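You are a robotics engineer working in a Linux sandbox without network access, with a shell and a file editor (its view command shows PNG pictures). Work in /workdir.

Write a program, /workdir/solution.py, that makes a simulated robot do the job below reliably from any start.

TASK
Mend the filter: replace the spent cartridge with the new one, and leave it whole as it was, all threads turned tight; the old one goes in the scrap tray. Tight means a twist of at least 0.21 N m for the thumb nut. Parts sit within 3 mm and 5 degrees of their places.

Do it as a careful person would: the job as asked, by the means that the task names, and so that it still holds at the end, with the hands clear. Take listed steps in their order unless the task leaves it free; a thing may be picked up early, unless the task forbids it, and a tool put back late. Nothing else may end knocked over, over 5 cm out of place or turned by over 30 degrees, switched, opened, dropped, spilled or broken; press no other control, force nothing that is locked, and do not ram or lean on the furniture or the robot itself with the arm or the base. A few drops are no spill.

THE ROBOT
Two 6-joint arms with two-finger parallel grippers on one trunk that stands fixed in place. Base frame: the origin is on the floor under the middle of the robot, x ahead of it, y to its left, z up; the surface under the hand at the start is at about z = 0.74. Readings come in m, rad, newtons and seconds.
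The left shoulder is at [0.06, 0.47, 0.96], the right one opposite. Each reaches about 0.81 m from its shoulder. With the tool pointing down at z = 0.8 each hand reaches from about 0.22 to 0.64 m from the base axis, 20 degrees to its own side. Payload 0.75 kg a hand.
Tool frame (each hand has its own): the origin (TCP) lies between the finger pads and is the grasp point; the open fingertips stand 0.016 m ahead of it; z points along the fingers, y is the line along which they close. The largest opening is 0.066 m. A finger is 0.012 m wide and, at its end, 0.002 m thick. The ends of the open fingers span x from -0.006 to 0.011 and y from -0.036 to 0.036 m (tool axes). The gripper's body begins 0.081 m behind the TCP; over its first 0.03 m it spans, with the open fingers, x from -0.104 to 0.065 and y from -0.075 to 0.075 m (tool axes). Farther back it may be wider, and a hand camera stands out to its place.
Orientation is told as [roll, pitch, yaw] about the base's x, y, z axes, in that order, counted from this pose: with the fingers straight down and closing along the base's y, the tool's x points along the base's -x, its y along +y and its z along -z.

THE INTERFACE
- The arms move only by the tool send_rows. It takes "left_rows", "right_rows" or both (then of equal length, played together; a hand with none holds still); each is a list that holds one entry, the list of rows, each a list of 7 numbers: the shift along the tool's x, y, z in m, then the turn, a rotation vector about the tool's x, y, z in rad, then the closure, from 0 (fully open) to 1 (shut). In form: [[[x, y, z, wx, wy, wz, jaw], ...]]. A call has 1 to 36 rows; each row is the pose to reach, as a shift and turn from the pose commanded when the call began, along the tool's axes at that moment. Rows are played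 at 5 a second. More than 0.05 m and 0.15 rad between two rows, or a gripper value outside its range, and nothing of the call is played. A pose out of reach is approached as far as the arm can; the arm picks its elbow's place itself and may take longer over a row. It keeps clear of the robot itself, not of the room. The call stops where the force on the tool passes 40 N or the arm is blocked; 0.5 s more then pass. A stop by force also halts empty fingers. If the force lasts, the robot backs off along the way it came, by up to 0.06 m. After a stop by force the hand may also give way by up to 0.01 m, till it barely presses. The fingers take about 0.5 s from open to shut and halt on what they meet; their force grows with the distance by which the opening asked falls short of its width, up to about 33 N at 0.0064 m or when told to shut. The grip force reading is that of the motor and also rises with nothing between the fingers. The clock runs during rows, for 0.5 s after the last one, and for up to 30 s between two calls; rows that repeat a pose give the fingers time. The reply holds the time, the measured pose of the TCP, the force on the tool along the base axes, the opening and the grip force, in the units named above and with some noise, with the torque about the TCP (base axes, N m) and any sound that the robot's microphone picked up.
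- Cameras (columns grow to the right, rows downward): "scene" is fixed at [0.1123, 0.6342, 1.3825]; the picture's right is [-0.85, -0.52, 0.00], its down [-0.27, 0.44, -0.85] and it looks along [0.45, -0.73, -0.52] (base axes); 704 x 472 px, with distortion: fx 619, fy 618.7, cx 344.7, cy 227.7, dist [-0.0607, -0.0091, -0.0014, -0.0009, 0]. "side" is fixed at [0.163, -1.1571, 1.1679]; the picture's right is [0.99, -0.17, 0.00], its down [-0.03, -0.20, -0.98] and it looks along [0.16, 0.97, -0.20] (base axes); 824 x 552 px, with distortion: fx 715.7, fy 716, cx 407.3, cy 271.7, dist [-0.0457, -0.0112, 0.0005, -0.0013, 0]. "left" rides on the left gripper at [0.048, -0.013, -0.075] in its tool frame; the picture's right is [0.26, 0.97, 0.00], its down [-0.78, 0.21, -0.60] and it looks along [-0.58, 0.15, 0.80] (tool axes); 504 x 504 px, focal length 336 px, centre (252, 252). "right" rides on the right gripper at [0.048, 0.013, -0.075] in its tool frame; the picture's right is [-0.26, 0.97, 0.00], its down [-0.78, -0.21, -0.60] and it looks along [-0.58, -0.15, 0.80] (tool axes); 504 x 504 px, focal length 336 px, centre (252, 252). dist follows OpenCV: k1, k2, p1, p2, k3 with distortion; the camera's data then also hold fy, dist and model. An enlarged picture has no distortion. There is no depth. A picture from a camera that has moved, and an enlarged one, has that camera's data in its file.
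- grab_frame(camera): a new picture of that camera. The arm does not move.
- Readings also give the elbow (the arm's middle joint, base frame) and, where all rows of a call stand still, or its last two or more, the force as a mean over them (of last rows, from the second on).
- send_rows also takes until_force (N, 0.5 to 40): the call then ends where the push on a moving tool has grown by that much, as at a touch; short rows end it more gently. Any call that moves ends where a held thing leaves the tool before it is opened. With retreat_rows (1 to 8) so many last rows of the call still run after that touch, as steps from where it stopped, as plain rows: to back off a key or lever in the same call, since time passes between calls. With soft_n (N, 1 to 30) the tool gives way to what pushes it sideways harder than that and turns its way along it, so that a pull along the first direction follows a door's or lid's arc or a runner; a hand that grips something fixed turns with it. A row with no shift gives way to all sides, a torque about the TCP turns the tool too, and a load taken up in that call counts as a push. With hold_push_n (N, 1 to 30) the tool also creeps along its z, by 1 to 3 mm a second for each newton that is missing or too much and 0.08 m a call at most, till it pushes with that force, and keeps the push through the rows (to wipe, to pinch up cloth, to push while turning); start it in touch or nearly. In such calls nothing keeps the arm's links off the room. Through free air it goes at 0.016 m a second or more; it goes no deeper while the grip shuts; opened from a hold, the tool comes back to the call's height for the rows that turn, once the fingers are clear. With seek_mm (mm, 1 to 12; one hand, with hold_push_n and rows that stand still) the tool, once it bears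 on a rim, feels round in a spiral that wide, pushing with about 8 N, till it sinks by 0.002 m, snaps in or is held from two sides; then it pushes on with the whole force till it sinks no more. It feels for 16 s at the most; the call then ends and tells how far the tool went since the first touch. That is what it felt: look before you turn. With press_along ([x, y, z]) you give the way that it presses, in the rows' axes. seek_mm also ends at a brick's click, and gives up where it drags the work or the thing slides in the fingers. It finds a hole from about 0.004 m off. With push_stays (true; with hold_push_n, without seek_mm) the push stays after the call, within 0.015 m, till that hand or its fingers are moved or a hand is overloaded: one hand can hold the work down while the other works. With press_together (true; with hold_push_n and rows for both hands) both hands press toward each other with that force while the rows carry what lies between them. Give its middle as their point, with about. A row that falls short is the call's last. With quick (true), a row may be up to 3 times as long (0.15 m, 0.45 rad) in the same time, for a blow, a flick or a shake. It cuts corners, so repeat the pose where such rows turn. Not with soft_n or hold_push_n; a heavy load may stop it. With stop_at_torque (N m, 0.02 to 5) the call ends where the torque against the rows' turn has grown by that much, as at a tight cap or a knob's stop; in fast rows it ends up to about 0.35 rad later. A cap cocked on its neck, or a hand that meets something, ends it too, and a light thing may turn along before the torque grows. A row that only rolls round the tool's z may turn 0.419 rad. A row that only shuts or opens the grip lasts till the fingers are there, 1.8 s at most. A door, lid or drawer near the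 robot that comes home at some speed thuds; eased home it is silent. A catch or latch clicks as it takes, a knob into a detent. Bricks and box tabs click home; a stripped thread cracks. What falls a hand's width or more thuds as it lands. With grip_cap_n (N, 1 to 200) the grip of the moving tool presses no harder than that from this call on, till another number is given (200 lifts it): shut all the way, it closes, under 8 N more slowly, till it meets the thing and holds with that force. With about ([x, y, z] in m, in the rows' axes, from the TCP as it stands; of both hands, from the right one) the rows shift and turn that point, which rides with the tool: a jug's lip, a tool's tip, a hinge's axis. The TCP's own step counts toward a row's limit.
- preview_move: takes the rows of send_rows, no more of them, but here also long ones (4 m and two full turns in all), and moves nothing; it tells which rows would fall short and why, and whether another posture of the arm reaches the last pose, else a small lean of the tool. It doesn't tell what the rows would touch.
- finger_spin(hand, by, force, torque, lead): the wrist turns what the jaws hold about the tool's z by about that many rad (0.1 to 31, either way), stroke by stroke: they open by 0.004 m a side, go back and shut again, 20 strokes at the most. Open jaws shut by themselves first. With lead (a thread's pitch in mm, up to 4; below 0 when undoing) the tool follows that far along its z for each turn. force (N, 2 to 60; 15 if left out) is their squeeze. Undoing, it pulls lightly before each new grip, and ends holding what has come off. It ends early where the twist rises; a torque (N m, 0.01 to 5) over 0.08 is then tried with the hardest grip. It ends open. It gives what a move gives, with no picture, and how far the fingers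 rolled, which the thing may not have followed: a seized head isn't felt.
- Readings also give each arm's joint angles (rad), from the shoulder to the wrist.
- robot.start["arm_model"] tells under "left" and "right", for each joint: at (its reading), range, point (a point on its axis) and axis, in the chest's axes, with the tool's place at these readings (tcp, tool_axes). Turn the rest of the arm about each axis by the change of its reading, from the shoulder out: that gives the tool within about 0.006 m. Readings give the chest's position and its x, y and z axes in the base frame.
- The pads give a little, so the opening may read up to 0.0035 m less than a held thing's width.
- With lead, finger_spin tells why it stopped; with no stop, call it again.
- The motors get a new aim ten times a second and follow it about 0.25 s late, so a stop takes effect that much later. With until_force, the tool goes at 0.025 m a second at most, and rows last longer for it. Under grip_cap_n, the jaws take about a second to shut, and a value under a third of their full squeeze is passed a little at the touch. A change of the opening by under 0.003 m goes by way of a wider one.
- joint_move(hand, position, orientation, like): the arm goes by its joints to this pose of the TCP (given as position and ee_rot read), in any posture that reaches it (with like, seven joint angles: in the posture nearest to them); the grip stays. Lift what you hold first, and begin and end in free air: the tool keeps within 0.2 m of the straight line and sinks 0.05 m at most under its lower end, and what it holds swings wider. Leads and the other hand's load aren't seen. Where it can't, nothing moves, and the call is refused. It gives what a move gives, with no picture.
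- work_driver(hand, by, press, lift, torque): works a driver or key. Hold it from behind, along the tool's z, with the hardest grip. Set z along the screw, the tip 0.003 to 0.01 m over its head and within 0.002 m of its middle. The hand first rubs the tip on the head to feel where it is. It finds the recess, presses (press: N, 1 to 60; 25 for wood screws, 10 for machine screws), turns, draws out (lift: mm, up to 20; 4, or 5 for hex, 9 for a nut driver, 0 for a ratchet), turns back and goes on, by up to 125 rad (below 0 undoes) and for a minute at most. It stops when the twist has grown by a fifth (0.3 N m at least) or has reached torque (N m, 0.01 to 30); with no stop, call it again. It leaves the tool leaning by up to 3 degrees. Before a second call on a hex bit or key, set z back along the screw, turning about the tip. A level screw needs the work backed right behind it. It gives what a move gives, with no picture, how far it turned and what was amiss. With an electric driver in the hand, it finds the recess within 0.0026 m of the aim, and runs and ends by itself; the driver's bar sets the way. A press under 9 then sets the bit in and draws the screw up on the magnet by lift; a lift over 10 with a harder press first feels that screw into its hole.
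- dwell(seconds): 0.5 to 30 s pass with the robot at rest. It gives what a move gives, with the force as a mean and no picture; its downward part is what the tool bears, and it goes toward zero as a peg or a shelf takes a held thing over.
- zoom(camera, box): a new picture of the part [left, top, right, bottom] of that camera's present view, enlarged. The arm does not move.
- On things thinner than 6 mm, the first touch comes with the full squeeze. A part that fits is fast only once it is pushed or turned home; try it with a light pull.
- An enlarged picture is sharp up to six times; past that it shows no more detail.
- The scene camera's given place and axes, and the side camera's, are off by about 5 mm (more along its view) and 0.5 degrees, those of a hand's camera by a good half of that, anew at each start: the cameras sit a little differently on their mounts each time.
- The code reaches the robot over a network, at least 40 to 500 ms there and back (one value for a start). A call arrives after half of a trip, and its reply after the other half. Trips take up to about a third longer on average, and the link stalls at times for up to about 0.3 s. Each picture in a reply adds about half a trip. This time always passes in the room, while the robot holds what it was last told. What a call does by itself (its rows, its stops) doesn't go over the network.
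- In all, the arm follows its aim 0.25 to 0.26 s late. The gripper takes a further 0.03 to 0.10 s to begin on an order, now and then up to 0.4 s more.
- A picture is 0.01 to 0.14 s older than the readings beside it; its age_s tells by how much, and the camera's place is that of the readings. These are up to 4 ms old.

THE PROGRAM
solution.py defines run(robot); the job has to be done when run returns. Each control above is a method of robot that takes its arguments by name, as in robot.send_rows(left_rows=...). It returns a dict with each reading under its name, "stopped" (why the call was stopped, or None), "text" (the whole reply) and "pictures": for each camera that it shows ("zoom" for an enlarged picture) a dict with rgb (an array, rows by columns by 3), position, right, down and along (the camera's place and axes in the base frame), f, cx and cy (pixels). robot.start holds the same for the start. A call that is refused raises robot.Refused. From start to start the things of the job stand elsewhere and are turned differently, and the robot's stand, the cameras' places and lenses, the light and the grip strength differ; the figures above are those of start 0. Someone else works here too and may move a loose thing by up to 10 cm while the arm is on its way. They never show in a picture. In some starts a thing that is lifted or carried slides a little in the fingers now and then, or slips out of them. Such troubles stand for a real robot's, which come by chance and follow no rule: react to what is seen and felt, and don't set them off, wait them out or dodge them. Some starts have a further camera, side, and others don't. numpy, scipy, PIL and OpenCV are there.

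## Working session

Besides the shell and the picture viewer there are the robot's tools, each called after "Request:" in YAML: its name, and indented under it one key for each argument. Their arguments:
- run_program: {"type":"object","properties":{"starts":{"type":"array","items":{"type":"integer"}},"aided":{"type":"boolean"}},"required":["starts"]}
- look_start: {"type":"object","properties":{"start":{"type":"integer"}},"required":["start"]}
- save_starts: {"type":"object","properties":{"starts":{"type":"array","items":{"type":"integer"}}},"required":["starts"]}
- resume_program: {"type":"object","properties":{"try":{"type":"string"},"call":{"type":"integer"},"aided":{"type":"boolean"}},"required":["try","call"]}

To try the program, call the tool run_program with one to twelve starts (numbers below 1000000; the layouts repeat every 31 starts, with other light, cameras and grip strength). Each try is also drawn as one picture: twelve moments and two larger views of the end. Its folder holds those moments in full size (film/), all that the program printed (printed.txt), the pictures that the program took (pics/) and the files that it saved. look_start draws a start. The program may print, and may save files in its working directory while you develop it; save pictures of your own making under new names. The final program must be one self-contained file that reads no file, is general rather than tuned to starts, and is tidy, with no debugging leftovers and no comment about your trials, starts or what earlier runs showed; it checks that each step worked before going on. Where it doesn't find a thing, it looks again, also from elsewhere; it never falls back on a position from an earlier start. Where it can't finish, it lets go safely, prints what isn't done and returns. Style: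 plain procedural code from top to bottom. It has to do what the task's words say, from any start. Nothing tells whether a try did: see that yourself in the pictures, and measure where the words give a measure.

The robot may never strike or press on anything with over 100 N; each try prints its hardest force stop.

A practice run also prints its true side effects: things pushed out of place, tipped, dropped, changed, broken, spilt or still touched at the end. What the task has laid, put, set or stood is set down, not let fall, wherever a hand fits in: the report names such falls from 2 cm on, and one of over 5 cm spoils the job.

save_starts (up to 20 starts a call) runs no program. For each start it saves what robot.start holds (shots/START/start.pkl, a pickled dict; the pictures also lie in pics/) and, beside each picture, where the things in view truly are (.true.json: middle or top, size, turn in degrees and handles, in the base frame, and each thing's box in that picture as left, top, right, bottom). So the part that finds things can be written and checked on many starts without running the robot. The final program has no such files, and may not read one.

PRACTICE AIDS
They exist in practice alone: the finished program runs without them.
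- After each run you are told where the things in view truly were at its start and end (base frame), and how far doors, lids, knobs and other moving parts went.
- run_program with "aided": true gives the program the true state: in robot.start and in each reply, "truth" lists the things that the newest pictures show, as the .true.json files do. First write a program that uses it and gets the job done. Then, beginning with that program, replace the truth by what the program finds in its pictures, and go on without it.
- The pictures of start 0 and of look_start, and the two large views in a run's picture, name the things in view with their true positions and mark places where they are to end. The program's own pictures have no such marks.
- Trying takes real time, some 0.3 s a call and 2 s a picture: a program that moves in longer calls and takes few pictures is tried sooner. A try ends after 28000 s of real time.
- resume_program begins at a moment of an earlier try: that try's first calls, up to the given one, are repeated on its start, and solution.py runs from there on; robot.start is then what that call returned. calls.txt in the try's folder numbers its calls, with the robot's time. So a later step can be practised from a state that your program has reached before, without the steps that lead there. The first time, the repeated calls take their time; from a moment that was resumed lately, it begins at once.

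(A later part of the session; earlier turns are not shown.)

```bash
cd /workdir; cat src/f_hand.py src/g_job.py
```

```text
# ---------------------------------------------------------------- handling

PAD_AHEAD = 0.007       # from the TCP to the middle of the pads
CARRY = 0.167           # height of a carried part's foot over the table
# For each part the heights of its foot at which it has to slip over something on its way down.
LEDGES = {'new': (ROD_TIP, 0.040), 'bell': (0.124, 0.054, 0.038), 'nut': (ROD_TIP,)}


def grasp_pose(arm, name, foot, tilt):
    T = tool_pose(arm, foot + UP * SHAPES[name]['pad'], tilt) @ pose([0, 0, -PAD_AHEAD])
    return within_reach(arm, T, foot + UP * SHAPES[name]['pad'])


def holding(arm, foot):
    """The tool's pose that has the held part upright, as far as the arm reaches, on a given foot."""
    T = pose(foot) @ inverse(arm['grip'])
    for _ in range(2):
        yaw = heading(arm, T[:3, 3]) - np.arctan2(-T[0, 1], T[1, 1])
        T = pose(foot, turn(UP * yaw)) @ pose(-foot) @ T
    return within_reach(arm, T, foot)


def best_hand(S, name, *places):
    """The hand that carries a part between the places with the least tilt, and that tilt."""
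    top = UP * (CARRY + SHAPES[name]['pad'] + PAD_AHEAD)
    tilts = {hand: max(least_tilt(S[hand], np.r_[place[:2], TABLE] + top) for place in places) for hand in HANDS}
    hand = min(HANDS, key=lambda h: (S[h]['holds'] != name, tilts[h], gap(S[h]['points'][1], places[0])))
    return hand, max(tilts[hand], 0.15)


def has_hold(arm, name):
    return -0.006 < arm['width'] - 2 * SHAPES[name]['radius'] < 0.003


def take_hold(S, hand, name, foot):
    """Notes that the shut fingers hold a part, which they have centred between them."""
    arm = S[hand]
    tool = true_pose(arm)
    across = tool[:3, 1]
    foot = foot - across * (across @ (foot + UP * SHAPES[name]['pad'] - tool[:3, 3]))
    S['at'][name] = pose(foot, turn(UP * np.arctan2(-across[0], across[1])))
    arm['grip'], arm['holds'] = inverse(tool) @ S['at'][name], name
    S['mounted'].pop(name, None)


def check_grip(S, hand):
    """Makes sure that the part is still held, and measures how it now sits in the fingers."""
    arm = S[hand]
    name = arm['holds']
    if not has_hold(arm, name):
        raise Mishap('the %s has left the fingers' % NAMES[name])
    picture = photo(S, hand)
    spread = np.diag([0.002, 0.0007, 0.003, 0.015, 0.04, 1e-4])
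    spread[:2, 3:5] = SHAPES[name]['pad'] * np.array([[0, -spread[4, 4]], [spread[3, 3], 0]])
    for widen in (1, 3):
        T, match, count = fit(picture, S['at'][name], SHAPES[name], spread * widen, tries=2)
        print('  grip', name, mm(between(S['at'][name], T))[:5], 'match %.2f' % match, count, 'w %.4f' % arm['width'])  #D
        if match > 0.36:
            arm['grip'], S['at'][name] = inverse(true_pose(arm)) @ T, T
            break
    show(S, picture, 'grip'); tell(S, name)  #D
    return picture


def close_in(S, hand, name, tilt):
    """Brings the open fingers round a part, looking at each stage. Tells whether it was there."""
    arm = S[hand]
    for away, doubt in ((0.03, 0.008), (0.03, 0.004), (0.0, 0.002)):
        foot = S['at'][name][:3, 3]
        goal = shifted(grasp_pose(arm, name, foot, tilt) @ pose([0, 0, -away]), UP * away)
        if doubt > 0.005:
            travel(S, hand, goal)
        elif away and gap(goal[:3, 3], true_pose(arm)[:3, 3]) < 0.003:
            continue
        else:
            settle(S, hand, goal, 0.002, 2)
        picture = photo(S, hand)
        seen, _ = measure(S, picture, name, S['at'][name], doubt)
        show(S, picture, name)  #D
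        if seen is None:
            return False
        S['at'][name] = seen
    settle(S, hand, grasp_pose(arm, name, S['at'][name][:3, 3], tilt), 0.002, 2)
    return True


def pick(S, hand, name, tilt):
    """Takes a part and lifts it straight up to the carrying height."""
    arm = S[hand]
    if arm['holds'] == name:
        return
    sight(S, hand, tilt)
    if not close_in(S, hand, name, tilt):
        S['lost'] = name
        raise Mishap('the %s is not where it was' % NAMES[name])
    foot = S['at'][name][:3, 3]
    set_jaw(S, hand, 1.0)
    if not has_hold(arm, name):
        S['lost'] = name
        raise Mishap('the fingers missed the %s' % NAMES[name])
    take_hold(S, hand, name, foot)
    tell(S, name)  #D
    carry(S, hand, foot, pace=0.015)


def carry(S, hand, place, pace=0.02):
    """Carries the held part to above a place. Returns the picture taken there."""
    move(S, hand, holding(S[hand], np.r_[place[:2], TABLE + CARRY]), pace=pace)
    return check_grip(S, hand)


def let_go(S, hand):
    """Opens the fingers and draws them off the part. Returns where that then stands."""
    arm = S[hand]
    name, arm['holds'] = arm['holds'], None
    S['lost'], S['at'][name] = name, pose(S['at'][name][:3, 3])
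    set_jaw(S, hand, 0.0)
    move(S, hand, shifted(true_pose(arm) @ pose([0, 0, -0.025]), UP * 0.03), pace=0.015)
    picture = photo(S, hand)
    seen, _ = measure(S, picture, name, S['at'][name], 0.004)
    show(S, picture, 'left ' + name); tell(S, name)  #D
    if seen is None:
        raise Mishap('the %s does not stand where it was put' % NAMES[name])
    S['lost'], S['at'][name] = None, seen
    return seen[:3, 3]


def set_down(S, hand, place, colour):
    """Stands the held part on a place, if the ground there still has its colour."""
    arm = S[hand]
    if not ground_is(mask_load(S, hand, carry(S, hand, place)), place, colour, 0.04):
        raise Mishap('the place for the %s has changed' % NAMES[arm['holds']])
    move(S, hand, holding(arm, place + UP * 0.025), pace=0.02)
    check_grip(S, hand)
    move(S, hand, holding(arm, place - UP * 0.002), pace=0.006)
    print('  down', mm(S['at'][arm['holds']][:3, 3] - place), np.round(arm['wrench'], 2))  #D
    let_go(S, hand)


def lower_past(S, hand, ledge):
    """Lowers the held part along the rod from just over a ledge to well below it.

    Where it comes down on the ledge instead, it is lifted and tried a little to the side.
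    """
    arm, axis = S[hand], S['at']['base'][:3, 3]
    name = arm['holds']
    for aside in [np.zeros(3)] * 2 + list(ring(0.0018, 0.0, 5)) + list(ring(0.0034, 0.0, 8)):
        move(S, hand, holding(arm, axis + aside + UP * (ledge + 0.007)), pace=0.012)
        check_grip(S, hand)
        settle(S, hand, holding(arm, axis + aside + UP * (ledge + 0.007)))
        move(S, hand, holding(arm, axis + aside + UP * (ledge - 0.012)), pace=0.004)
        print('  past', name, ledge, mm(S['at'][name][:3, 3] - axis), np.round(arm['wrench'], 2)); tell(S, name)  #D
        if S['at'][name][2, 3] - TABLE < ledge - 0.005:
            return
    raise Mishap('the %s does not go on' % NAMES[name])


def put_on(S, hand):
    """Takes the held part down the rod as far as it goes."""
    carry(S, hand, S['at']['base'][:3, 3])
    for ledge in LEDGES[S[hand]['holds']]:
        lower_past(S, hand, ledge)


def mount(S, name):
    S['mounted'][name] = SEAT[name]
    S['at'][name] = shifted(S['at']['base'], UP * SEAT[name])


def seat(S, hand):
    """Presses the held part home, lets go and makes sure that it sits at its height."""
    arm, axis = S[hand], S['at']['base'][:3, 3]
    name = arm['holds']
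    move(S, hand, holding(arm, axis + UP * (SEAT[name] - 0.008)), pace=0.004)
    print('  seat', name, mm(S['at'][name][:3, 3] - axis), np.round(arm['wrench'], 2))  #D
    move(S, hand, holding(arm, axis + UP * SEAT[name]), pace=0.004)
    foot = let_go(S, hand)
    print('  seated', name, mm(foot - axis))  #D
    if foot[2] - TABLE - SEAT[name] > 0.005:
        raise Mishap('the %s is not home' % NAMES[name])
    mount(S, name)


# ---------------------------------------------------------------- the thumb nut

STROKE = 2.75           # the wrist rolls from this angle on one side to the same on the other
THREAD_TOP = 0.1415     # height of the nut's foot where it leaves the thread
RISE = 0.00125 * STROKE / np.pi     # of the nut in one stroke
TIGHT = 0.21


def turning_pose(S, hand, height):
    """The tool's pose round the nut with its foot at a height, the wrist's axis along the rod."""
    return grasp_pose(S[hand], 'nut', S['at']['base'][:3, 3] + UP * (height + 0.002), 0.0)


def reach_for_nut(S, hand):
    """Sets the open fingers round the nut on the rod."""
    travel(S, hand, turning_pose(S, hand, SEAT['nut'] + 0.035))
    for height in (SEAT['nut'] + 0.035, SEAT['nut'] + 0.003):
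        settle(S, hand, turning_pose(S, hand, height), 0.002)
        locate_hand(S, hand, photo(S, hand))


def regrip(S, hand, angle, height=None):
    """Opens, rolls the wrist to an angle, centres the fingers on the nut at a height and shuts."""
    arm = S[hand]
    set_jaw(S, hand, 0.3)
    roll_to(S, hand, angle)
    if height:
        goal = turning_pose(S, hand, height)
        settle(S, hand, goal @ nudge(between(goal, true_pose(arm)) * [0, 0, 0, 0, 0, 1]), 0.0017)
    set_jaw(S, hand, 1.0)
    if not has_hold(arm, 'nut'):
        S['lost'] = 'nut'
        raise Mishap('the fingers missed the thumb nut')


def comes_off(S, hand):
    """Pulls lightly at the nut and tells whether it follows."""
    start = true_pose(S[hand])
    for rise in (0.007, 0.014):
        move(S, hand, shifted(start, UP * rise), pace=0.004)
        print('  pull', rise, mm(true_pose(S[hand])[:3, 3] - start[:3, 3]), np.round(S[hand]['wrench'], 2)); tell(S, 'nut')  #D
        if true_pose(S[hand])[2, 3] - start[2, 3] < rise - 0.0045:
            move(S, hand, start, pace=0.004)
            return False
    return True


def unscrew(S, hand):
    """Undoes the nut and lifts it off the rod."""
    arm, axis, height = S[hand], S['at']['base'][:3, 3], SEAT['nut']
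    reach_for_nut(S, hand)
    for stroke in range(14):
        regrip(S, hand, STROKE, min(height, THREAD_TOP))
        stopped = roll_to(S, hand, -STROKE)
        print('  undo', stroke, mm(true_pose(arm)[:3, 3] - axis), 'w %.4f' % arm['width'], np.round(arm['wrench'], 2)); tell(S, 'nut')  #D
        if stopped:
            raise Mishap(stopped)
        height += RISE
        if height > THREAD_TOP:
            before = true_pose(arm)[2, 3]
            if comes_off(S, hand):
                break
    else:
        raise Unfinished('the thumb nut does not come off')
    take_hold(S, hand, 'nut', axis + UP * (THREAD_TOP + true_pose(arm)[2, 3] - before))
    move(S, hand, shifted(true_pose(arm), UP * 0.012), pace=0.006)
    roll_to(S, hand, 0.0)
    check_grip(S, hand)


def twist(arm):
    """The torque with which the wrist turns clockwise."""
    return -arm['wrench'][3:] @ arm['read'][:3, 2]


def tighten(S, hand, friction):
    """Turns the nut on in small steps. Returns the greatest twist felt, less the wrist's friction."""
    arm, greatest = S[hand], 0.0
    if arm['spin'] * arm['aim'][5] > 1.2:
        regrip(S, hand, 0.0)
    for _ in range(32):
        send(S, hand, [[0, 0, 0, 0, 0, 0.045, 1.0]] * 3)
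        print('  tight q7 %.3f' % arm['q'][5], 'w %.4f' % arm['width'], 'twist %.3f' % twist(arm)); tell(S, 'nut')  #D
        greatest = max(greatest, twist(arm) - friction)
        if greatest > TIGHT + 0.13:
            break
    return greatest


def screw(S, hand):
    """Runs the held nut down the thread and tightens it. Returns the twist that it then stands."""
    arm, axis, height = S[hand], S['at']['base'][:3, 3], THREAD_TOP
    arm['holds'], S['lost'], running = None, 'nut', []
    for stroke in range(14):
        if stroke:
            regrip(S, hand, -STROKE, max(height, SEAT['nut']))
            move(S, hand, shifted(true_pose(arm), -UP * 0.002), pace=0.004)
        stopped = roll_to(S, hand, STROKE, 0.2, stop_at_torque=0.12)
        print('  on', stroke, mm(true_pose(arm)[:3, 3] - axis), 'q7 %.2f' % arm['q'][5], 'w %.4f' % arm['width'], 'twist %.3f' % twist(arm), np.round(arm['wrench'], 2)); tell(S, 'nut')  #D
        height -= RISE
        if stopped or twist(arm) > 0.17:
            reached = tighten(S, hand, np.clip(np.median(running or [0.05]), 0.03, 0.1))
            if reached > TIGHT + 0.04:
                return reached
        else:
            running.append(twist(arm))
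    raise Mishap('the thumb nut does not turn tight')


# ---------------------------------------------------------------- the job

def prepare_arms(S):
    start = S['robot'].start
    for hand in HANDS:
        S[hand] = make_arm(start, hand)
    note(S, start)
    for hand in HANDS:
        swing(S, hand, outlook(S[hand], 0.5))
        calibrate_mount(S, hand)


def take_turn(S, hand):
    """Gets the other hand out of the way."""
    if S['working'] == OTHER[hand]:
        park(S, OTHER[hand])
    S['working'] = hand


def look_round(S):
    find_filter(S)
    first, pictures = best_hand(S, 'nut', S['at']['base'][:3, 3])[0], []
    for hand in (OTHER[first], first):
        take_turn(S, hand)
        sight(S, hand, 0.05, FIRST_DOUBT)
        calibrate_mount(S, hand)
        locate_hand(S, hand, photo(S, hand))
        print(mm(S[hand]['error']))  #D
        pictures += survey(S, hand)
    for name in ('new', 'tray'):
        if not spot_thing(S, pictures, name):
            find(S, first, name)
    print({k: mm(T[:3, 3]) for k, T in S['at'].items()})  #D


def remove_nut(S):
    hand = best_hand(S, 'nut', S['at']['base'][:3, 3])[0]
    take_turn(S, hand)
    if 'nut' in S['mounted']:
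        unscrew(S, hand)
    pick(S, hand, 'nut', 0.0)
    spot_thing(S, survey(S, hand), 'new')
    set_down(S, hand, free_spot(S, hand, {'base': 0.16, 'new': 0.15, 'tray': 0.16}), 'table')


def remove_bell(S):
    foot = S['at']['bell'][:3, 3]
    hand = best_hand(S, 'bell', foot)[0]
    take_turn(S, hand)
    spot_thing(S, survey(S, hand), 'new')
    place = free_spot(S, hand, {'base': 0.13, 'new': 0.12, 'tray': 0.14, 'nut': 0.085})
    pick(S, hand, 'bell', best_hand(S, 'bell', foot, place)[1])
    set_down(S, hand, place, 'table')


def scrap_spent(S):
    hand, tilt = best_hand(S, 'spent', S['at']['spent'][:3, 3], S['at']['tray'][:3, 3])
    take_turn(S, hand)
    find(S, hand, 'tray')
    pick(S, hand, 'spent', tilt)
    set_down(S, hand, S['at']['tray'][:3, 3] + UP * 0.004, 'red')


def fit_part(S, name):
    hand, tilt = best_hand(S, name, S['at']['base'][:3, 3], S['at'][name][:3, 3])
    take_turn(S, hand)
    pick(S, hand, name, tilt)
    put_on(S, hand)
    seat(S, hand)


def fit_cartridge(S):
    fit_part(S, 'new')


def fit_bell(S):
    fit_part(S, 'bell')


def fit_nut(S):
    hand = best_hand(S, 'nut', S['at']['base'][:3, 3])[0]
    take_turn(S, hand)
    if 'nut' in S['mounted']:
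        unscrew(S, hand)
    pick(S, hand, 'nut', 0.0)
    put_on(S, hand)
    mark(S, 'nut_on')  #D
    reached = screw(S, hand)
    mount(S, 'nut')
    take_hold(S, hand, 'nut', S['at']['nut'][:3, 3])
    foot = let_go(S, hand)
    print('  seated nut', mm(foot - S['at']['base'][:3, 3]))  #D
    mount(S, 'nut')
    if foot[2] - TABLE - SEAT['nut'] > 0.005:
        raise Mishap('the thumb nut has jammed above the bell')
    print('The thumb nut was tightened with %.2f N m.' % reached)


def recover(S):
    """After a mishap: gets the working hand into free air and looks for a part that is lost."""
    hand = S['working']
    arm = S[hand]
    show(S, photo(S, hand), 'mishap'); print('   truth', [(t['name'], t.get('centre'), t.get('tilt')) for t in S['reply'].get('truth', []) if t['name'] in NAMES.values()])  #D
    if arm['holds'] and has_hold(arm, arm['holds']):
        carry(S, hand, S['at'][arm['holds']][:3, 3], pace=0.012)
        if arm['astray']:
            travel(S, hand, at_height(true_pose(arm), true_pose(arm)[2, 3] + 0.03))
        return
    S['lost'], arm['holds'] = arm['holds'] or S['lost'], None
    set_jaw(S, hand, 0.0)
    if S['lost']:
        name = S['lost']
        S['mounted'].pop(name, None)
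        sight(S, hand, 0.15)
        picture = photo(S, hand)
        seen, _ = measure(S, picture, name, shifted(S['at']['base'], UP * (SEAT[name] + 0.003)), 0.003)
        show(S, picture, 'on rod?'); print('   truth', [(t['name'], t.get('centre'), t.get('tilt')) for t in S['reply'].get('truth', []) if t['name'] in NAMES.values()])  #D
        if seen is None or gap(seen[:3, 3], S['at']['base'][:3, 3]) > 0.012:
            find(S, hand, name)
        else:
            mount(S, name)
        S['lost'] = None


def attempt(S, step):
    """Carries out a step, and after a mishap takes it up again from the state that it finds."""
    for tries in range(6):
        try:
            if tries:
                recover(S)
            return step(S)
        except Mishap as mishap:
            print('Trying again:', mishap)
    raise Unfinished('it kept going wrong')


def clear_hands(S):
    """Stands a part that is still held on the table, and draws both hands back."""
    for hand in sorted(HANDS, key=lambda h: h != S['working']):
        try:
            if S[hand]['holds']:
                recover(S)
                survey(S, hand)
                set_down(S, hand, free_spot(S, hand, {'base': 0.13}), 'table')
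            set_jaw(S, hand, 0.0)
            park(S, hand)
        except (Mishap, Unfinished, S['robot'].Refused) as trouble:
            print('The %s hand could not be cleared: %s.' % (hand, trouble))


STEPS = [(look_round, 'find the things'), (remove_nut, 'take the thumb nut off'),
         (remove_bell, 'take the bell off'), (scrap_spent, 'put the spent cartridge in the scrap tray'),
         (fit_cartridge, 'fit the new cartridge'), (fit_bell, 'put the bell on'),
         (fit_nut, 'screw the thumb nut tight')]


def run(robot):
    robot = Counter(robot)  #D
    S = {'robot': robot, 'at': {}, 'working': None, 'lost': None,
         'mounted': {name: SEAT[name] for name in ('spent', 'bell', 'nut')}}
    prepare_arms(S)
    for number, (step, _) in enumerate(STEPS):
        try:
            attempt(S, step)
            mark(S, 'step%d' % number)  #D
        except (Unfinished, robot.Refused) as trouble:
            print('Stopped: %s. Not done: %s.' % (trouble, ', '.join(words for _, words in STEPS[number:])))
            break
    clear_hands(S)
run_ = run  #D
def run(robot):  #D
    try: run_(robot)  #D
    finally: pickle.dump(LOG, open('log.pkl', 'wb'))  #D
```

```bash
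cd /workdir; cat src/c_see.py src/d_shapes.py; cat lib.py sheet.py mv.py tr.py mock.py mk.sh
```

```text
# ---------------------------------------------------------------- outlines in pictures

# What falls across an edge, from the inside of a thing to its outside, as weights on R, G, B.
CHANNELS = {'blue': (-1, 0, 1), 'plate': (1.3, -2.2, 0.9), 'dark': (-0.33, -0.33, -0.33),
            'any': (0, 0, 0)}


def project(picture, points):
    """Pixels of points given in the camera's frame."""
    depth = np.maximum(points[..., 2], 1e-3)
    x, y = points[..., 0] / depth, points[..., 1] / depth
    if picture.get('dist') is not None:
        k1, k2, p1, p2, k3 = picture['dist']
        s = np.minimum(x * x + y * y, 1.0)
        g = 1 + s * (k1 + s * (k2 + s * k3))
        x, y = (x * g + 2 * p1 * x * y + p2 * (s + 2 * x * x),
                y * g + p1 * (s + 2 * y * y) + 2 * p2 * x * y)
    return np.stack([picture['f'] * x + picture['cx'] - 0.5,
                     picture.get('fy', picture['f']) * y + picture['cy'] - 0.5], -1)


def camera_pose(picture):
    return pose(picture['position'],
                nearest_rotation([picture['right'], picture['down'], picture['along']]))


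def prepare(picture):
    """Adds the smoothed image, scaled to a standard brightness, and the camera's pose."""
    image = cv2.GaussianBlur(picture['rgb'].astype(np.float32), (0, 0), 0.8)
    image *= 190 / max(np.percentile(image[::4, ::4, 1], 85), 60)
    return dict(picture, image=image, pose=camera_pose(picture),
                masked=np.zeros(image.shape[:2], np.uint8))


def outline(edges, eye, spacing):
    """Points of a thing's edges as seen from eye: place, tangent, way out, channel, edge number."""
    parts = []
    for number, (kind, channel, *size) in enumerate(edges):
        if kind == 'line':
            a, b, out = map(np.array, size[:3])
            count = max(3, int(np.linalg.norm(b - a) / spacing))
            points = a + np.outer((np.arange(count) + 0.5) / count, b - a)
            if (eye - a) @ out > 0:
                points = points - UP * size[3]
            along = np.tile((b - a) / np.linalg.norm(b - a), (count, 1))
            out = np.tile(out, (count, 1))
        elif kind == 'sides':
            radius, low, high = size
            if np.hypot(*eye[:2]) < 1.3 * radius:
                continue
            count = max(3, int((high - low) / spacing))
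            half = np.arccos(radius / np.hypot(*eye[:2]))
            angle = np.repeat(np.arctan2(eye[1], eye[0]) + np.array([-half, half]), count)
            out = np.c_[np.cos(angle), np.sin(angle), 0 * angle]
            heights = low + (high - low) * (np.arange(count) + 0.5) / count
            points = radius * out + np.outer(np.tile(heights, 2), UP)
            along = np.tile(UP, (2 * count, 1))
        else:
            radius, height, chamfer = (*size, 0.0)[:3]
            angle = np.linspace(0, 2 * np.pi, max(16, int(2 * np.pi * radius / spacing)), False)
            out = np.c_[np.cos(angle), np.sin(angle), 0 * angle]
            if kind != 'ring':
                out = out[(out @ eye > radius) == (kind == 'near')]
            points, along = radius * out + UP * height, np.cross(UP, out)
            points += chamfer * (UP - out) * (eye[2] - height < radius - out @ eye)[:, None]
        parts.append((points, along, out, np.tile(CHANNELS[channel], (len(points), 1)),
                      np.full(len(points), number)))
    return [np.concatenate(column) for column in zip(*parts)]


def hidden(points, eye, solids):
    """Which points lie behind one of the upright cylinders (radius, low, high)."""
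    ray = eye - points
    a = (ray[:, :2] ** 2).sum(1) + 1e-12
    b = (points[:, :2] * ray[:, :2]).sum(1)
    rise = np.where(np.abs(ray[:, 2]) < 1e-9, 1e-9, ray[:, 2])
    result = np.zeros(len(points), bool)
    for radius, low, high in solids:
        root = np.sqrt(np.maximum(b * b - a * ((points[:, :2] ** 2).sum(1) - radius ** 2), 0))
        ends = np.sort([(low - points[:, 2]) / rise, (high - points[:, 2]) / rise], axis=0)
        enter = np.maximum(np.maximum((-b - root) / a, ends[0]), 0)
        leave = np.minimum(np.minimum((-b + root) / a, ends[1]), 1)
        result |= (leave - enter) * np.linalg.norm(ray, axis=1) > 0.002
    return result


def visible_edges(picture, T, shape, covers, spacing):
    """The edge points in sight of a thing at T: place, pixel, normal in the picture, channel."""
    seen = inverse(picture['pose']) @ T
    eye = inverse(seen)[:3, 3]
    points, along, out, channel, number = outline(shape['edges'], eye, spacing)
    good = (apply(seen, points)[:, 2] > 0.02) & ~hidden(points, eye, shape['solids'])
    for other, solids in covers:
        into = inverse(other) @ T
        good &= ~hidden(apply(into, points), apply(into, eye), solids)
    pixel = project(picture, apply(seen, points))
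    along = project(picture, apply(seen, points + 1e-4 * along)) - pixel
    out = project(picture, apply(seen, points + 1e-4 * out)) - pixel
    normal = np.c_[along[:, 1], -along[:, 0]] / (np.linalg.norm(along, axis=1)[:, None] + 1e-12)
    normal[(normal * out).sum(1) < 0] *= -1
    good &= (pixel > 3).all(1) & (pixel < np.array(picture['masked'].shape[::-1]) - 4).all(1)
    good[good] = picture['masked'][pixel[good, 1].astype(int), pixel[good, 0].astype(int)] == 0
    return points[good], pixel[good], normal[good], channel[good], number[good]


def sample(image, pixels):
    return cv2.remap(image, pixels[..., 0].astype(np.float32), pixels[..., 1].astype(np.float32),
                     cv2.INTER_LINEAR, borderMode=cv2.BORDER_REPLICATE)


def contrast(drop, channel):
    """How well the colour drops (points, places, 3) agree with each point's channel."""
    strength = np.einsum('npc,nc->np', drop, channel)
    free = ~channel.any(1)
    strength[free] = np.linalg.norm(drop[free], axis=2) / 1.7
    return np.maximum(strength, 0)


def profiles(picture, pixel, normal, channel, reach):
    """Edge strength at every half pixel up to reach on both sides of each point."""
    places = np.arange(-reach - 1, reach + 1.01, 0.5)
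    colour = sample(picture['image'], pixel[:, None] + normal[:, None] * places[None, :, None])
    return contrast(colour[:, :-4] - colour[:, 4:], channel)


def nearest_peaks(strength, reach, width):
    """For each profile the offset of its most likely edge, and how clear that edge is."""
    places = np.arange(strength.shape[1]) * 0.5 - reach
    peak = np.zeros(strength.shape, bool)
    middle = strength[:, 1:-1]
    peak[:, 1:-1] = (middle >= strength[:, :-2]) & (middle > strength[:, 2:]) & (middle > 4)
    score = peak * strength / (strength + 25) * np.exp(-0.5 * (places / width) ** 2)
    rows, k = np.arange(len(strength)), np.clip(score.argmax(1), 1, strength.shape[1] - 2)
    a, b, c = strength[rows, k - 1], strength[rows, k], strength[rows, k + 1]
    fine = np.clip(0.5 * (a - c) / np.minimum(a - 2 * b + c, -1e-6), -1, 1)
    return places[k] + 0.5 * fine, peak[rows, k] * b / (b + 10)


def edge_motion(picture, T, points, normal):
    """How far each edge point moves along its normal for each nudge of the thing."""
    seen = inverse(picture['pose']) @ T
    pixel = project(picture, apply(seen, points))
    return np.stack([((project(picture, apply(seen @ nudge(e), points)) - pixel) * normal).sum(1)
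                     for e in 1e-5 * np.eye(6)], 1) / 1e-5


def search(picture, T, shape, covers, spread, rng):
    """A rough pose near T, by drawing ever narrower clouds of poses and scoring their edges."""
    points, pixel, normal, channel, _ = visible_edges(picture, T, shape, covers, shape['spacing'] * 2)
    if len(points) < 8:
        return T
    motion = edge_motion(picture, T, points, normal) @ spread
    wander = np.median(np.linalg.norm(motion, axis=1))
    reach = int(np.clip(4 * wander, 8, 90))
    strength = profiles(picture, pixel, normal, channel, reach)
    strength = (strength / (strength + 20)).astype(np.float32)
    mean, cloud = np.zeros(6), np.eye(6)
    for level in range(7):
        blur = max(0.8, 0.3 * wander * 0.65 ** level)
        soft = cv2.GaussianBlur(strength, (int(blur * 8) | 1, 1), 2 * blur) * np.sqrt(blur)
        draws = rng.multivariate_normal(mean, cloud, 1200)
        draws[0] = mean
        column = np.clip(((draws @ motion.T + reach) * 2 + 0.5).astype(int), 0, soft.shape[1] - 1)
        score = soft[np.arange(len(soft)), column].sum(1) - 0.3 * (draws ** 2).sum(1)
        best = draws[np.argsort(-score)[:30]]
        mean, cloud = best[:10].mean(0), 1.3 * np.cov(best.T) + 1e-5 * np.eye(6)
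    return T @ nudge(spread @ mean)


def refine(picture, T, shape, covers, prior, spread):
    """Draws the outline onto the nearest edges. Returns the pose, its match and its points."""
    stiffness = np.linalg.inv(spread @ spread.T)
    for width in (3, 2, 1.5, 1, 1, 1):
        points, pixel, normal, channel, _ = visible_edges(picture, T, shape, covers, shape['spacing'])
        if len(points) < 15:
            return T, 0.0, 0
        reach = int(3 * width) + 1
        off, weight = nearest_peaks(profiles(picture, pixel, normal, channel, reach), reach, 1.5 * width)
        weight = weight / (1 + (off / (1.3 * width)) ** 2) ** 2
        J = edge_motion(picture, T, points, normal)
        T = T @ nudge(np.linalg.solve(J.T @ (J * weight[:, None]) / 2 + stiffness,
                                      J.T @ (weight * off) / 2 - stiffness @ between(prior, T)))
    return T, weight.mean(), len(points)


def fit(picture, prior, shape, spread, covers=(), tries=3):
    """The pose of a thing expected at prior, with its match (0 to 1) and number of edge points.

    spread is the square root of the prior's covariance, in the thing's own axes.
    """
    rng = np.random.default_rng(0)
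    stiffness = np.linalg.inv(spread @ spread.T)
    results = [refine(picture, prior, shape, covers, prior, spread)]
    for _ in range(tries):
        rough = search(picture, prior, shape, covers, spread, rng)
        rough = search(picture, rough, shape, covers, 0.3 * spread, rng)
        results.append(refine(picture, rough, shape, covers, prior, spread))
    merit = [match * count - 0.5 * between(prior, T) @ stiffness @ between(prior, T)
             for T, match, count in results]
    best = results[int(np.argmax(merit))]
    picture.setdefault('marks', []).append(visible_edges(picture, best[0], shape, covers, shape['spacing'] * 1.5)[1])  #D
    return best


# ---------------------------------------------------------------- the things

def ring(radius, height, count=10):
    angle = np.arange(count) * 2 * np.pi / count
    return np.c_[radius * np.cos(angle), radius * np.sin(angle), np.full(count, height)]


def column(low, high):
    return np.outer(np.linspace(low, high, 5), UP)


def plate_edges():
    edges = []
    for s in (-1, 1):
        edges += [('line', 'plate', (s * 0.052, -0.091, 0.0034), (s * 0.052, 0.091, 0.0034), (s, 0, 0), 0.0034),
                  ('line', 'plate', (-0.052, s * 0.091, 0.0034), (0.052, s * 0.091, 0.0034), (0, s, 0), 0.0034)]
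    return edges


# Each thing stands on its origin. Edges are what the outline fit looks for, solids what hides
# other edges, and patches the colours by which the thing is first found on the table.
CARTRIDGE = {
    'edges': [('ring', 'any', 0.023, 0.094), ('near', 'any', 0.023, 0.087), ('ring', 'dark', 0.0086, 0.094),
              ('sides', 'any', 0.023, 0.002, 0.092), ('near', 'any', 0.023, 0.0)],
    'solids': [(0.023, 0.0, 0.094)], 'spacing': 0.0015, 'radius': 0.023, 'height': 0.094, 'pad': 0.072}
SHAPES = {
    'base': {
        'edges': plate_edges() + [('near', 'blue', 0.037, 0.004), ('sides', 'blue', 0.037, 0.006, 0.036),
                                  ('far', 'blue', 0.037, 0.038)],
        'solids': [(0.037, 0.004, 0.038), (0.004, 0.038, 0.151)], 'spacing': 0.0025, 'radius': 0.037,
        'patches': [('blue', ring(0.023, 0.134)), ('blue', ring(0.035, 0.03)), ('dark', ring(0.008, 0.155)),
                    ('other', ring(0.047, 0.004)), ('table', ring(0.125, 0.0, 16))]},
    'new': dict(CARTRIDGE, patches=[('white', ring(0.016, 0.094)), ('other', column(0.02, 0.07)),
                                    ('table', ring(0.04, 0.0, 16)), ('table', ring(0.034, 0.094, 16))]),
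    'spent': dict(CARTRIDGE, patches=[('brown', ring(0.016, 0.094)), ('brown', column(0.02, 0.07))]),
    'bell': {
        'edges': [('near', 'blue', 0.029, 0.097), ('near', 'any', 0.029, 0.102), ('ring', 'any', 0.0048, 0.104),
                  ('far', 'blue', 0.029, 0.102, 0.002), ('sides', 'any', 0.029, 0.01, 0.1)],
        'solids': [(0.029, 0.0, 0.102)], 'spacing': 0.002, 'radius': 0.029, 'height': 0.104, 'pad': 0.086,
        'patches': [('blue', ring(0.014, 0.104)), ('blue', ring(0.024, 0.104)), ('table', ring(0.04, 0.104, 16))]},
    'nut': {
        'edges': [('far', 'dark', 0.0161, 0.021), ('sides', 'dark', 0.0161, 0.007, 0.021),
                  ('near', 'dark', 0.0161, 0.007), ('ring', 'any', 0.0043, 0.021)],
        'solids': [(0.0161, 0.007, 0.021), (0.008, 0.0, 0.007)], 'spacing': 0.0012, 'radius': 0.016,
        'height': 0.021, 'pad': 0.014,
        'patches': [('dark', ring(0.012, 0.021)), ('dark', ring(0.012, 0.01)), ('table', ring(0.026, 0.014, 16))]},
    'tray': {'solids': [], 'radius': 0.09,
             'patches': [('red', ring(0.025, 0.01)), ('red', ring(0.055, 0.02, 16))]},
}
SEAT = {'spent': 0.030, 'new': 0.030, 'bell': 0.030, 'nut': 0.134}
ROD_TIP = 0.151

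# One finger of the open hand in the tool's frame: outer edge, tip, inner edge; and a hull round it.
FINGER = np.array([[12.36, 43.71, -4.0], [8.2, 35.32, 16.03], [7.07, 33.12, 16.3],
                   [-1.49, 32.98, 16.1], [-9.66, 35.21, -7.0]]) * 1e-3
FINGER_HULL = np.array([[9, 35, 17], [8, 32, 17], [-3, 32, 17], [-26, 38, -50], [-26, 80, -50],
                        [24, 62, -45]]) * 1e-3


def finger_shape():
    edges = []
    for side in (1, -1):
        p = FINGER * [1, side, 1]
        edges += [('line', 'dark', p[0], p[1], (1, 0, 0), 0), ('line', 'dark', p[2], p[3], (0, -side, 1), 0),
                  ('line', 'dark', p[3], p[4], (-1, -side, 0), 0)]
    return {'edges': edges, 'solids': [], 'spacing': 0.0006}


def assembled(parts):
    """The base with parts on it, given as heights by name, as one shape."""
    shape = dict(SHAPES['base'])
    for name, z in parts.items():
        edges = [(kind, channel, radius, size[0] + z, *(h + z * (kind == 'sides') for h in size[1:]))
                 for kind, channel, radius, *size in SHAPES[name]['edges'] if radius > 0.01]
        shape['edges'] = shape['edges'] + (edges if name != 'spent' or 'bell' not in parts else [])
        shape['solids'] = shape['solids'] + [(r, low + z, high + z) for r, low, high in SHAPES[name]['solids']]
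    if not parts:
        shape['edges'] = shape['edges'] + [('sides', 'any', 0.004, 0.046, 0.149)]
    return shape


# ---------------------------------------------------------------- finding things on the table

GRID_STEP = 0.005
GRID = np.stack(np.meshgrid(np.arange(0.12, 0.76, GRID_STEP), np.arange(-0.6, 0.6, GRID_STEP), [TABLE],
                            indexing='ij'), -1)[:, :, 0]


def colour_maps(picture):
    """For each colour of the job how much each pixel looks like it, from 0 to 1."""
    def above(value, limit, soft):
        return np.clip(0.5 + (value - limit) / soft, 0, 1)

    R, G, B = picture['image'].transpose(2, 0, 1)
    total = R + G + B + 30
    table = above((2 * G - R - B) / total, 0.04, 0.03) * above(total, 200, 80)
    return {'table': table, 'other': 1 - table, 'dark': above(-total, -230, 100),
            'white': (1 - table) * above(total, 520, 120), 'blue': above((B - R) / total, 0.15, 0.1),
            'red': above((R - G) / total, 0.25, 0.1),
            'brown': above((R - B) / total, 0.12, 0.06) * above((G - B) / total, 0.05, 0.04)}


def on_grid(picture, colours, offset, unseen):
    """The colour map's value at each table cell shifted by offset."""
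    seen = apply(inverse(picture['pose']), GRID + offset)
    pixel = project(picture, seen).astype(np.float32)
    pixel[(seen[..., 2] < 0.03) | (np.hypot(seen[..., 0], seen[..., 1]) > 1.2 * seen[..., 2])] = -10
    colours = np.where(picture['masked'] > 0, unseen, colours).astype(np.float32)
    return cv2.remap(colours, pixel[..., 0], pixel[..., 1], cv2.INTER_LINEAR,
                     borderMode=cv2.BORDER_CONSTANT, borderValue=unseen)


def candidates(picture, name, allowed=True, count=3):
    """The places on the table whose colours best suit a thing, each with its score."""
    maps = colour_maps(picture)
    shares = [np.mean([on_grid(picture, maps[colour], point, 0.3) for point in points], 0)
              for colour, points in SHAPES[name]['patches']]
    score = np.prod(shares, 0) ** (1 / len(shares)) * allowed
    places = []
    for _ in range(count):
        best = np.unravel_index(score.argmax(), score.shape)
        near = np.linalg.norm(GRID - GRID[best], axis=2) < max(SHAPES[name]['radius'], 0.03)
        if score[best] > 0.5:
            places.append((GRID[near & (score > score[best] - 0.02)].mean(0), score[best]))
        score = score * ~near
    return places


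import pickle,glob,sys,time
for f in ('a_head','b_arm','c_see','d_shapes','e_look','f_hand','z_dbg'): exec(open(f'/workdir/src/{f}.py').read())
np.set_printoptions(precision=3,suppress=True,linewidth=200)
def pics(run):
    out={}
    for e in pickle.load(open(f'/workdir/runs/{run}/log.pkl','rb')):
        if isinstance(e,dict) and e.get('kind')=='pic':
            p=e['pic']
            for k in ('rgb','masked'):
                if p[k].ndim==1 or p[k].shape[1]==1: p[k]=cv2.imdecode(p[k],-1)
            q=prepare(p); q['pose']=p['pose']; q['masked']=p['masked']; q['things']=e['things']; q['name']=e['name']; out[e['n']]=q
    return out
def draw(p,items,scale=1.8):
    im=cv2.resize(p['rgb'][:,:,::-1],None,fx=scale,fy=scale,interpolation=cv2.INTER_CUBIC)
    for k,(T,shape) in enumerate(items):
        for u,v in visible_edges(p,T,shape,(),shape['spacing'])[1]:
            cv2.circle(im,(int(((u+.5)*scale-.5)*16),int(((v+.5)*scale-.5)*16)),16,[(0,255,255),(255,0,255),(0,0,255)][k%3],-1,cv2.LINE_AA,4)
    return im
def tile(ims,c=2,name='v/a.png'):
    h=max(i.shape[0] for i in ims); w=max(i.shape[1] for i in ims)
    ims=[cv2.copyMakeBorder(i,0,h-i.shape[0],0,w-i.shape[1],0) for i in ims]
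    while len(ims)%c: ims.append(ims[0]*0)
    cv2.imwrite('/workdir/'+name,np.vstack([np.hstack(ims[k:k+c]) for k in range(0,len(ims),c)]))
def tune(p,T,edge,spacing=0.0008,span=(-0.003,0.003),idx=2,solids=()):
    """scan one size of an edge for the best edge strength"""
    res=[]
    for d in np.arange(span[0],span[1],0.0001):
        e=list(edge); e[idx]+=d
        pts,px,n,ch,_=visible_edges(p,T,{'edges':[tuple(e)],'solids':list(solids)},(),spacing)
        if len(pts)<3: continue
        res.append((profiles(p,px,n,ch,0)[:,0].mean(),e[idx]))
    r=np.array(res); pk=[(round(r[i,1]*1e3,1),round(r[i,0])) for i in range(1,len(r)-1) if r[i,0]>r[i-1,0] and r[i,0]>=r[i+1,0] and r[i,0]>4]
    return pk
import cv2,numpy as np,sys,glob
d=sys.argv[1]; d=d if '/' in d else sorted(glob.glob('runs/*_start'+d))[-1]
ids=sys.argv[2:]
fs=[f'{d}/d{int(i):03d}.jpg' for i in ids] if ids else sorted(glob.glob(d+'/d*.jpg'))
n=len(fs); c=min(n,3) if n<=6 else 4 if n<=12 else 6; s=min(756,1900//c)
ims=[cv2.resize(cv2.imread(f),(s,s),interpolation=cv2.INTER_AREA) for f in fs]
while len(ims)%c: ims.append(ims[0]*0)
cv2.imwrite('v/a.png',np.vstack([np.hstack(ims[k:k+c]) for k in range(0,len(ims),c)]))
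from lib import *
run=sys.argv[1]; t0=float(sys.argv[2]); t1=float(sys.argv[3])
for e in pickle.load(open(f'runs/{run}/log.pkl','rb')):
    if e.get('kind')=='move' and t0<=e['t']<=t1: print(e['t'],e.get('call'),e['hand'][0],'q',' '.join('%.3f'%x for x in e['q']),'| q-aim',' '.join('%d'%x for x in np.round((e['q']-e['aim'])*1e3)),'| p',' '.join('%.1f'%x for x in e['tcp'][:3,3]*1e3),'| F',' '.join('%.0f'%x for x in e['w'][:3]),'w %.4f'%e['width'],(e['stopped'] or '')[:60])
from lib import *
run=sys.argv[1]; names=sys.argv[2:] ; last={}
for e in pickle.load(open(f'runs/{run}/log.pkl','rb')):
    if e.get('kind')=='truth' and any(n in e['name'] for n in names):
        v=(np.round(np.array(e['centre'])*1e3).astype(int).tolist(),e['tilt'])
        if e['name'] not in last or np.abs(np.array(v[0])-last[e['name']][0]).max()>2 or abs(v[1]-last[e['name']][1])>2: print(e['t'],e['call'],e['name'],v); last[e['name']]=v
"""Control-flow smoke test: kinematic robot, vision stubbed."""
import sys, pickle, json, glob, os, numpy as np
start_no = sys.argv[1]; faults = sys.argv[2:]
os.makedirs('/tmp/mock', exist_ok=True); os.chdir('/tmp/mock'); os.system('rm -f /tmp/mock/*')
G = {}; exec(open('/workdir/solution.py').read(), G); globals().update({k: v for k, v in G.items() if not k.startswith('__') and k != 'print'})
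st = pickle.load(open(f'/workdir/shots/{start_no}/start.pkl', 'rb'))
th = {t['name']: t for f in glob.glob(f'/workdir/shots/{start_no}/pics/*.true.json') for t in json.load(open(f))['things']}
W = {k: np.r_[th[n]['centre'][:2], TABLE] for k, n in (('base', 'filter bell'), ('new', 'new cartridge'), ('tray', 'scrap tray'))}
for k in ('spent', 'bell', 'nut'): W[k] = W['base'] + UP * SEAT[k]
class Refused(Exception): pass
class Robot:
    Refused = Refused
    def __init__(s):
        s.start = st; s.t = 0; s.arm = {h: make_arm(st, h) for h in HANDS}; s.q = {h: s.arm[h]['at'].copy() for h in HANDS}
        s.cmd = {h: s.arm[h]['tool'] for h in HANDS}; s.w = {h: 0.066 for h in HANDS}; s.held = {h: None for h in HANDS}; s.turns = 0.0; s.tw = 0
        s.cam = {h: inverse(s.arm[h]['tool']) @ camera_pose(st['pictures'][h]) for h in HANDS}; s.n = 0; s.aim = dict(s.q)
    def tool(s, h): return forward(s.arm[h], s.q[h])[0]
    def reply(s, stopped=None):
        r = {'time': round(s.t, 1), 'stopped': stopped, 'text': '', 'pictures': {}}
        for h in HANDS:
            T = s.tool(h)
            r.update({h + '_joint angles': np.insert(s.q[h], 2, 0).tolist(), h + '_position': T[:3, 3].tolist(), h + '_ee_rot': Rotation.from_matrix(T[:3, :3] @ DOWN).as_euler('xyz').tolist(),
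                      h + '_gripper_width': s.w[h], h + '_force': [0, 0, 0], h + '_torque': [0, 0, s.tw], h + '_finger_force': 0})
        return r
    def go(s, h, T):
        s.aim[h] = backward(s.arm[h], T, s.aim[h]); old = s.q[h]; s.q[h] = s.aim[h] + sag(s.arm[h], s.aim[h]); s.cmd[h] = T
        assert abs(s.q[h][5]) < 3.05, 'q7 limit'
        if s.held[h]:
            k, g = s.held[h]
            if k == 'nut' and gap(W[k], W['base']) < 0.005 and W[k][2] < TABLE + 0.1425:
                s.turns += (s.q[h][5] - old[5]) * s.arm[h]['spin']; s.tw = 0.05 + max(0, s.turns) * 0.6
                if s.turns > -37.3: W[k] = W['base'] + UP * (0.134 - s.turns * 0.0002); s.held[h] = k, apply(inverse(s.tool(h)), W[k]); return
                s.turns = -37.3
            W[k] = apply(s.tool(h), g)
            if k == 'nut' and gap(W[k], W['base']) < 0.005: W[k][2] = max(W[k][2], TABLE + 0.1415)
            if gap(W[k], W['base']) < 0.005: W[k][2] = max(W[k][2], TABLE + SEAT[k])
    def joint_move(s, hand, position, orientation, like):
        s.aim[hand] = np.array(like)[JOINTS]; s.go(hand, pose(position, Rotation.from_euler('xyz', orientation).as_matrix() @ DOWN)); s.t += 2; return s.reply()
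    def send_rows(s, left_rows=None, right_rows=None, **o):
        json.dumps([left_rows, right_rows, o])
        h = 'left' if left_rows else 'right'; rows = np.array((left_rows or right_rows)[0]); assert 1 <= len(rows) <= 36 and rows.shape[1] == 7
        c0, last = s.cmd[h], np.eye(4); s.t += 0.7
        for row in rows:
            d = between(last, nudge(row[:6])); last = nudge(row[:6]); s.t += 0.2
            assert np.linalg.norm(d[:3]) <= 0.05 and np.linalg.norm(d[3:]) <= (0.419 if np.abs(d[:5]).max() < 1e-6 else 0.15), d
            s.go(h, c0 @ last)
            if row[6] == 1 and not s.held[h]:
                near = [k for k in ('nut', 'bell', 'spent', 'new') if np.linalg.norm(W[k] + UP * (SHAPES[k]['pad'] + 0.007) - s.tool(h)[:3, 3]) < 0.014]
                s.w[h] = 2 * SHAPES[near[0]]['radius'] - 0.002 if near else 0.0
                if near: s.held[h] = near[0], apply(inverse(s.tool(h)), W[near[0]])
            elif row[6] < 1: s.held[h] = None; s.w[h] = 0.066 * (1 - row[6]); s.tw = 0
            if s.held[h] and 'slip:' + s.held[h][0] in faults and W[s.held[h][0]][2] > TABLE + 0.16:
                k = s.held[h][0]; faults.remove('slip:' + k); s.held[h] = None; s.w[h] = 0
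                W[k] = W['base'] + UP * (SEAT[k] if k != 'nut' else 0.1415) if gap(W[k], W['base']) < 0.02 else np.r_[W[k][:2] + 0.02, TABLE]
                return s.reply('the held thing left the tool')
            if s.tw > 0.17 and 'stop_at_torque' in o: return s.reply('torque')
        return s.reply()
    def grab_frame(s, camera):
        p = dict(st['pictures'][camera]); p['rgb'] = np.full_like(p['rgb'], (150, 200, 160))
        if camera in HANDS:
            T = s.tool(camera) @ s.cam[camera]; p.update(position=T[:3, 3], right=T[:3, 0], down=T[:3, 1], along=T[:3, 2])
        return {'pictures': {camera: p}}
def fit(picture, prior, shape, spread, covers=(), tries=3):
    for k in ('nut', 'bell', 'spent', 'new'):
        if shape is SHAPES[k]:
            return (pose(W[k], prior[:3, :3]), 0.7, 300) if np.linalg.norm(W[k] - prior[:3, 3]) < 0.025 else (prior, 0.1, 300)
    return (pose(W['base']) if 'patches' in shape else prior), 0.7, 300
G['fit'] = fit
G['candidates'] = lambda picture, name, allowed=True, count=3: [(W[name], 0.9)] * int(W[name][2] < TABLE + 0.02)
gi = G['ground_is']; G['ground_is'] = lambda *a: gi(*a) or True
G['show'] = lambda *a: None
r = Robot(); G['run'](r)
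print('end t', round(r.t), {k: np.round((v - W['base']) * 1000).tolist() for k, v in W.items()})
#!/bin/bash
cd /workdir; cat src/a_head.py src/y_ck.py src/z_dbg.py src/b_arm.py src/c_see.py src/d_shapes.py src/e_look.py src/f_hand.py src/g_job.py "$@" > solution.py; python3 -m py_compile solution.py
```

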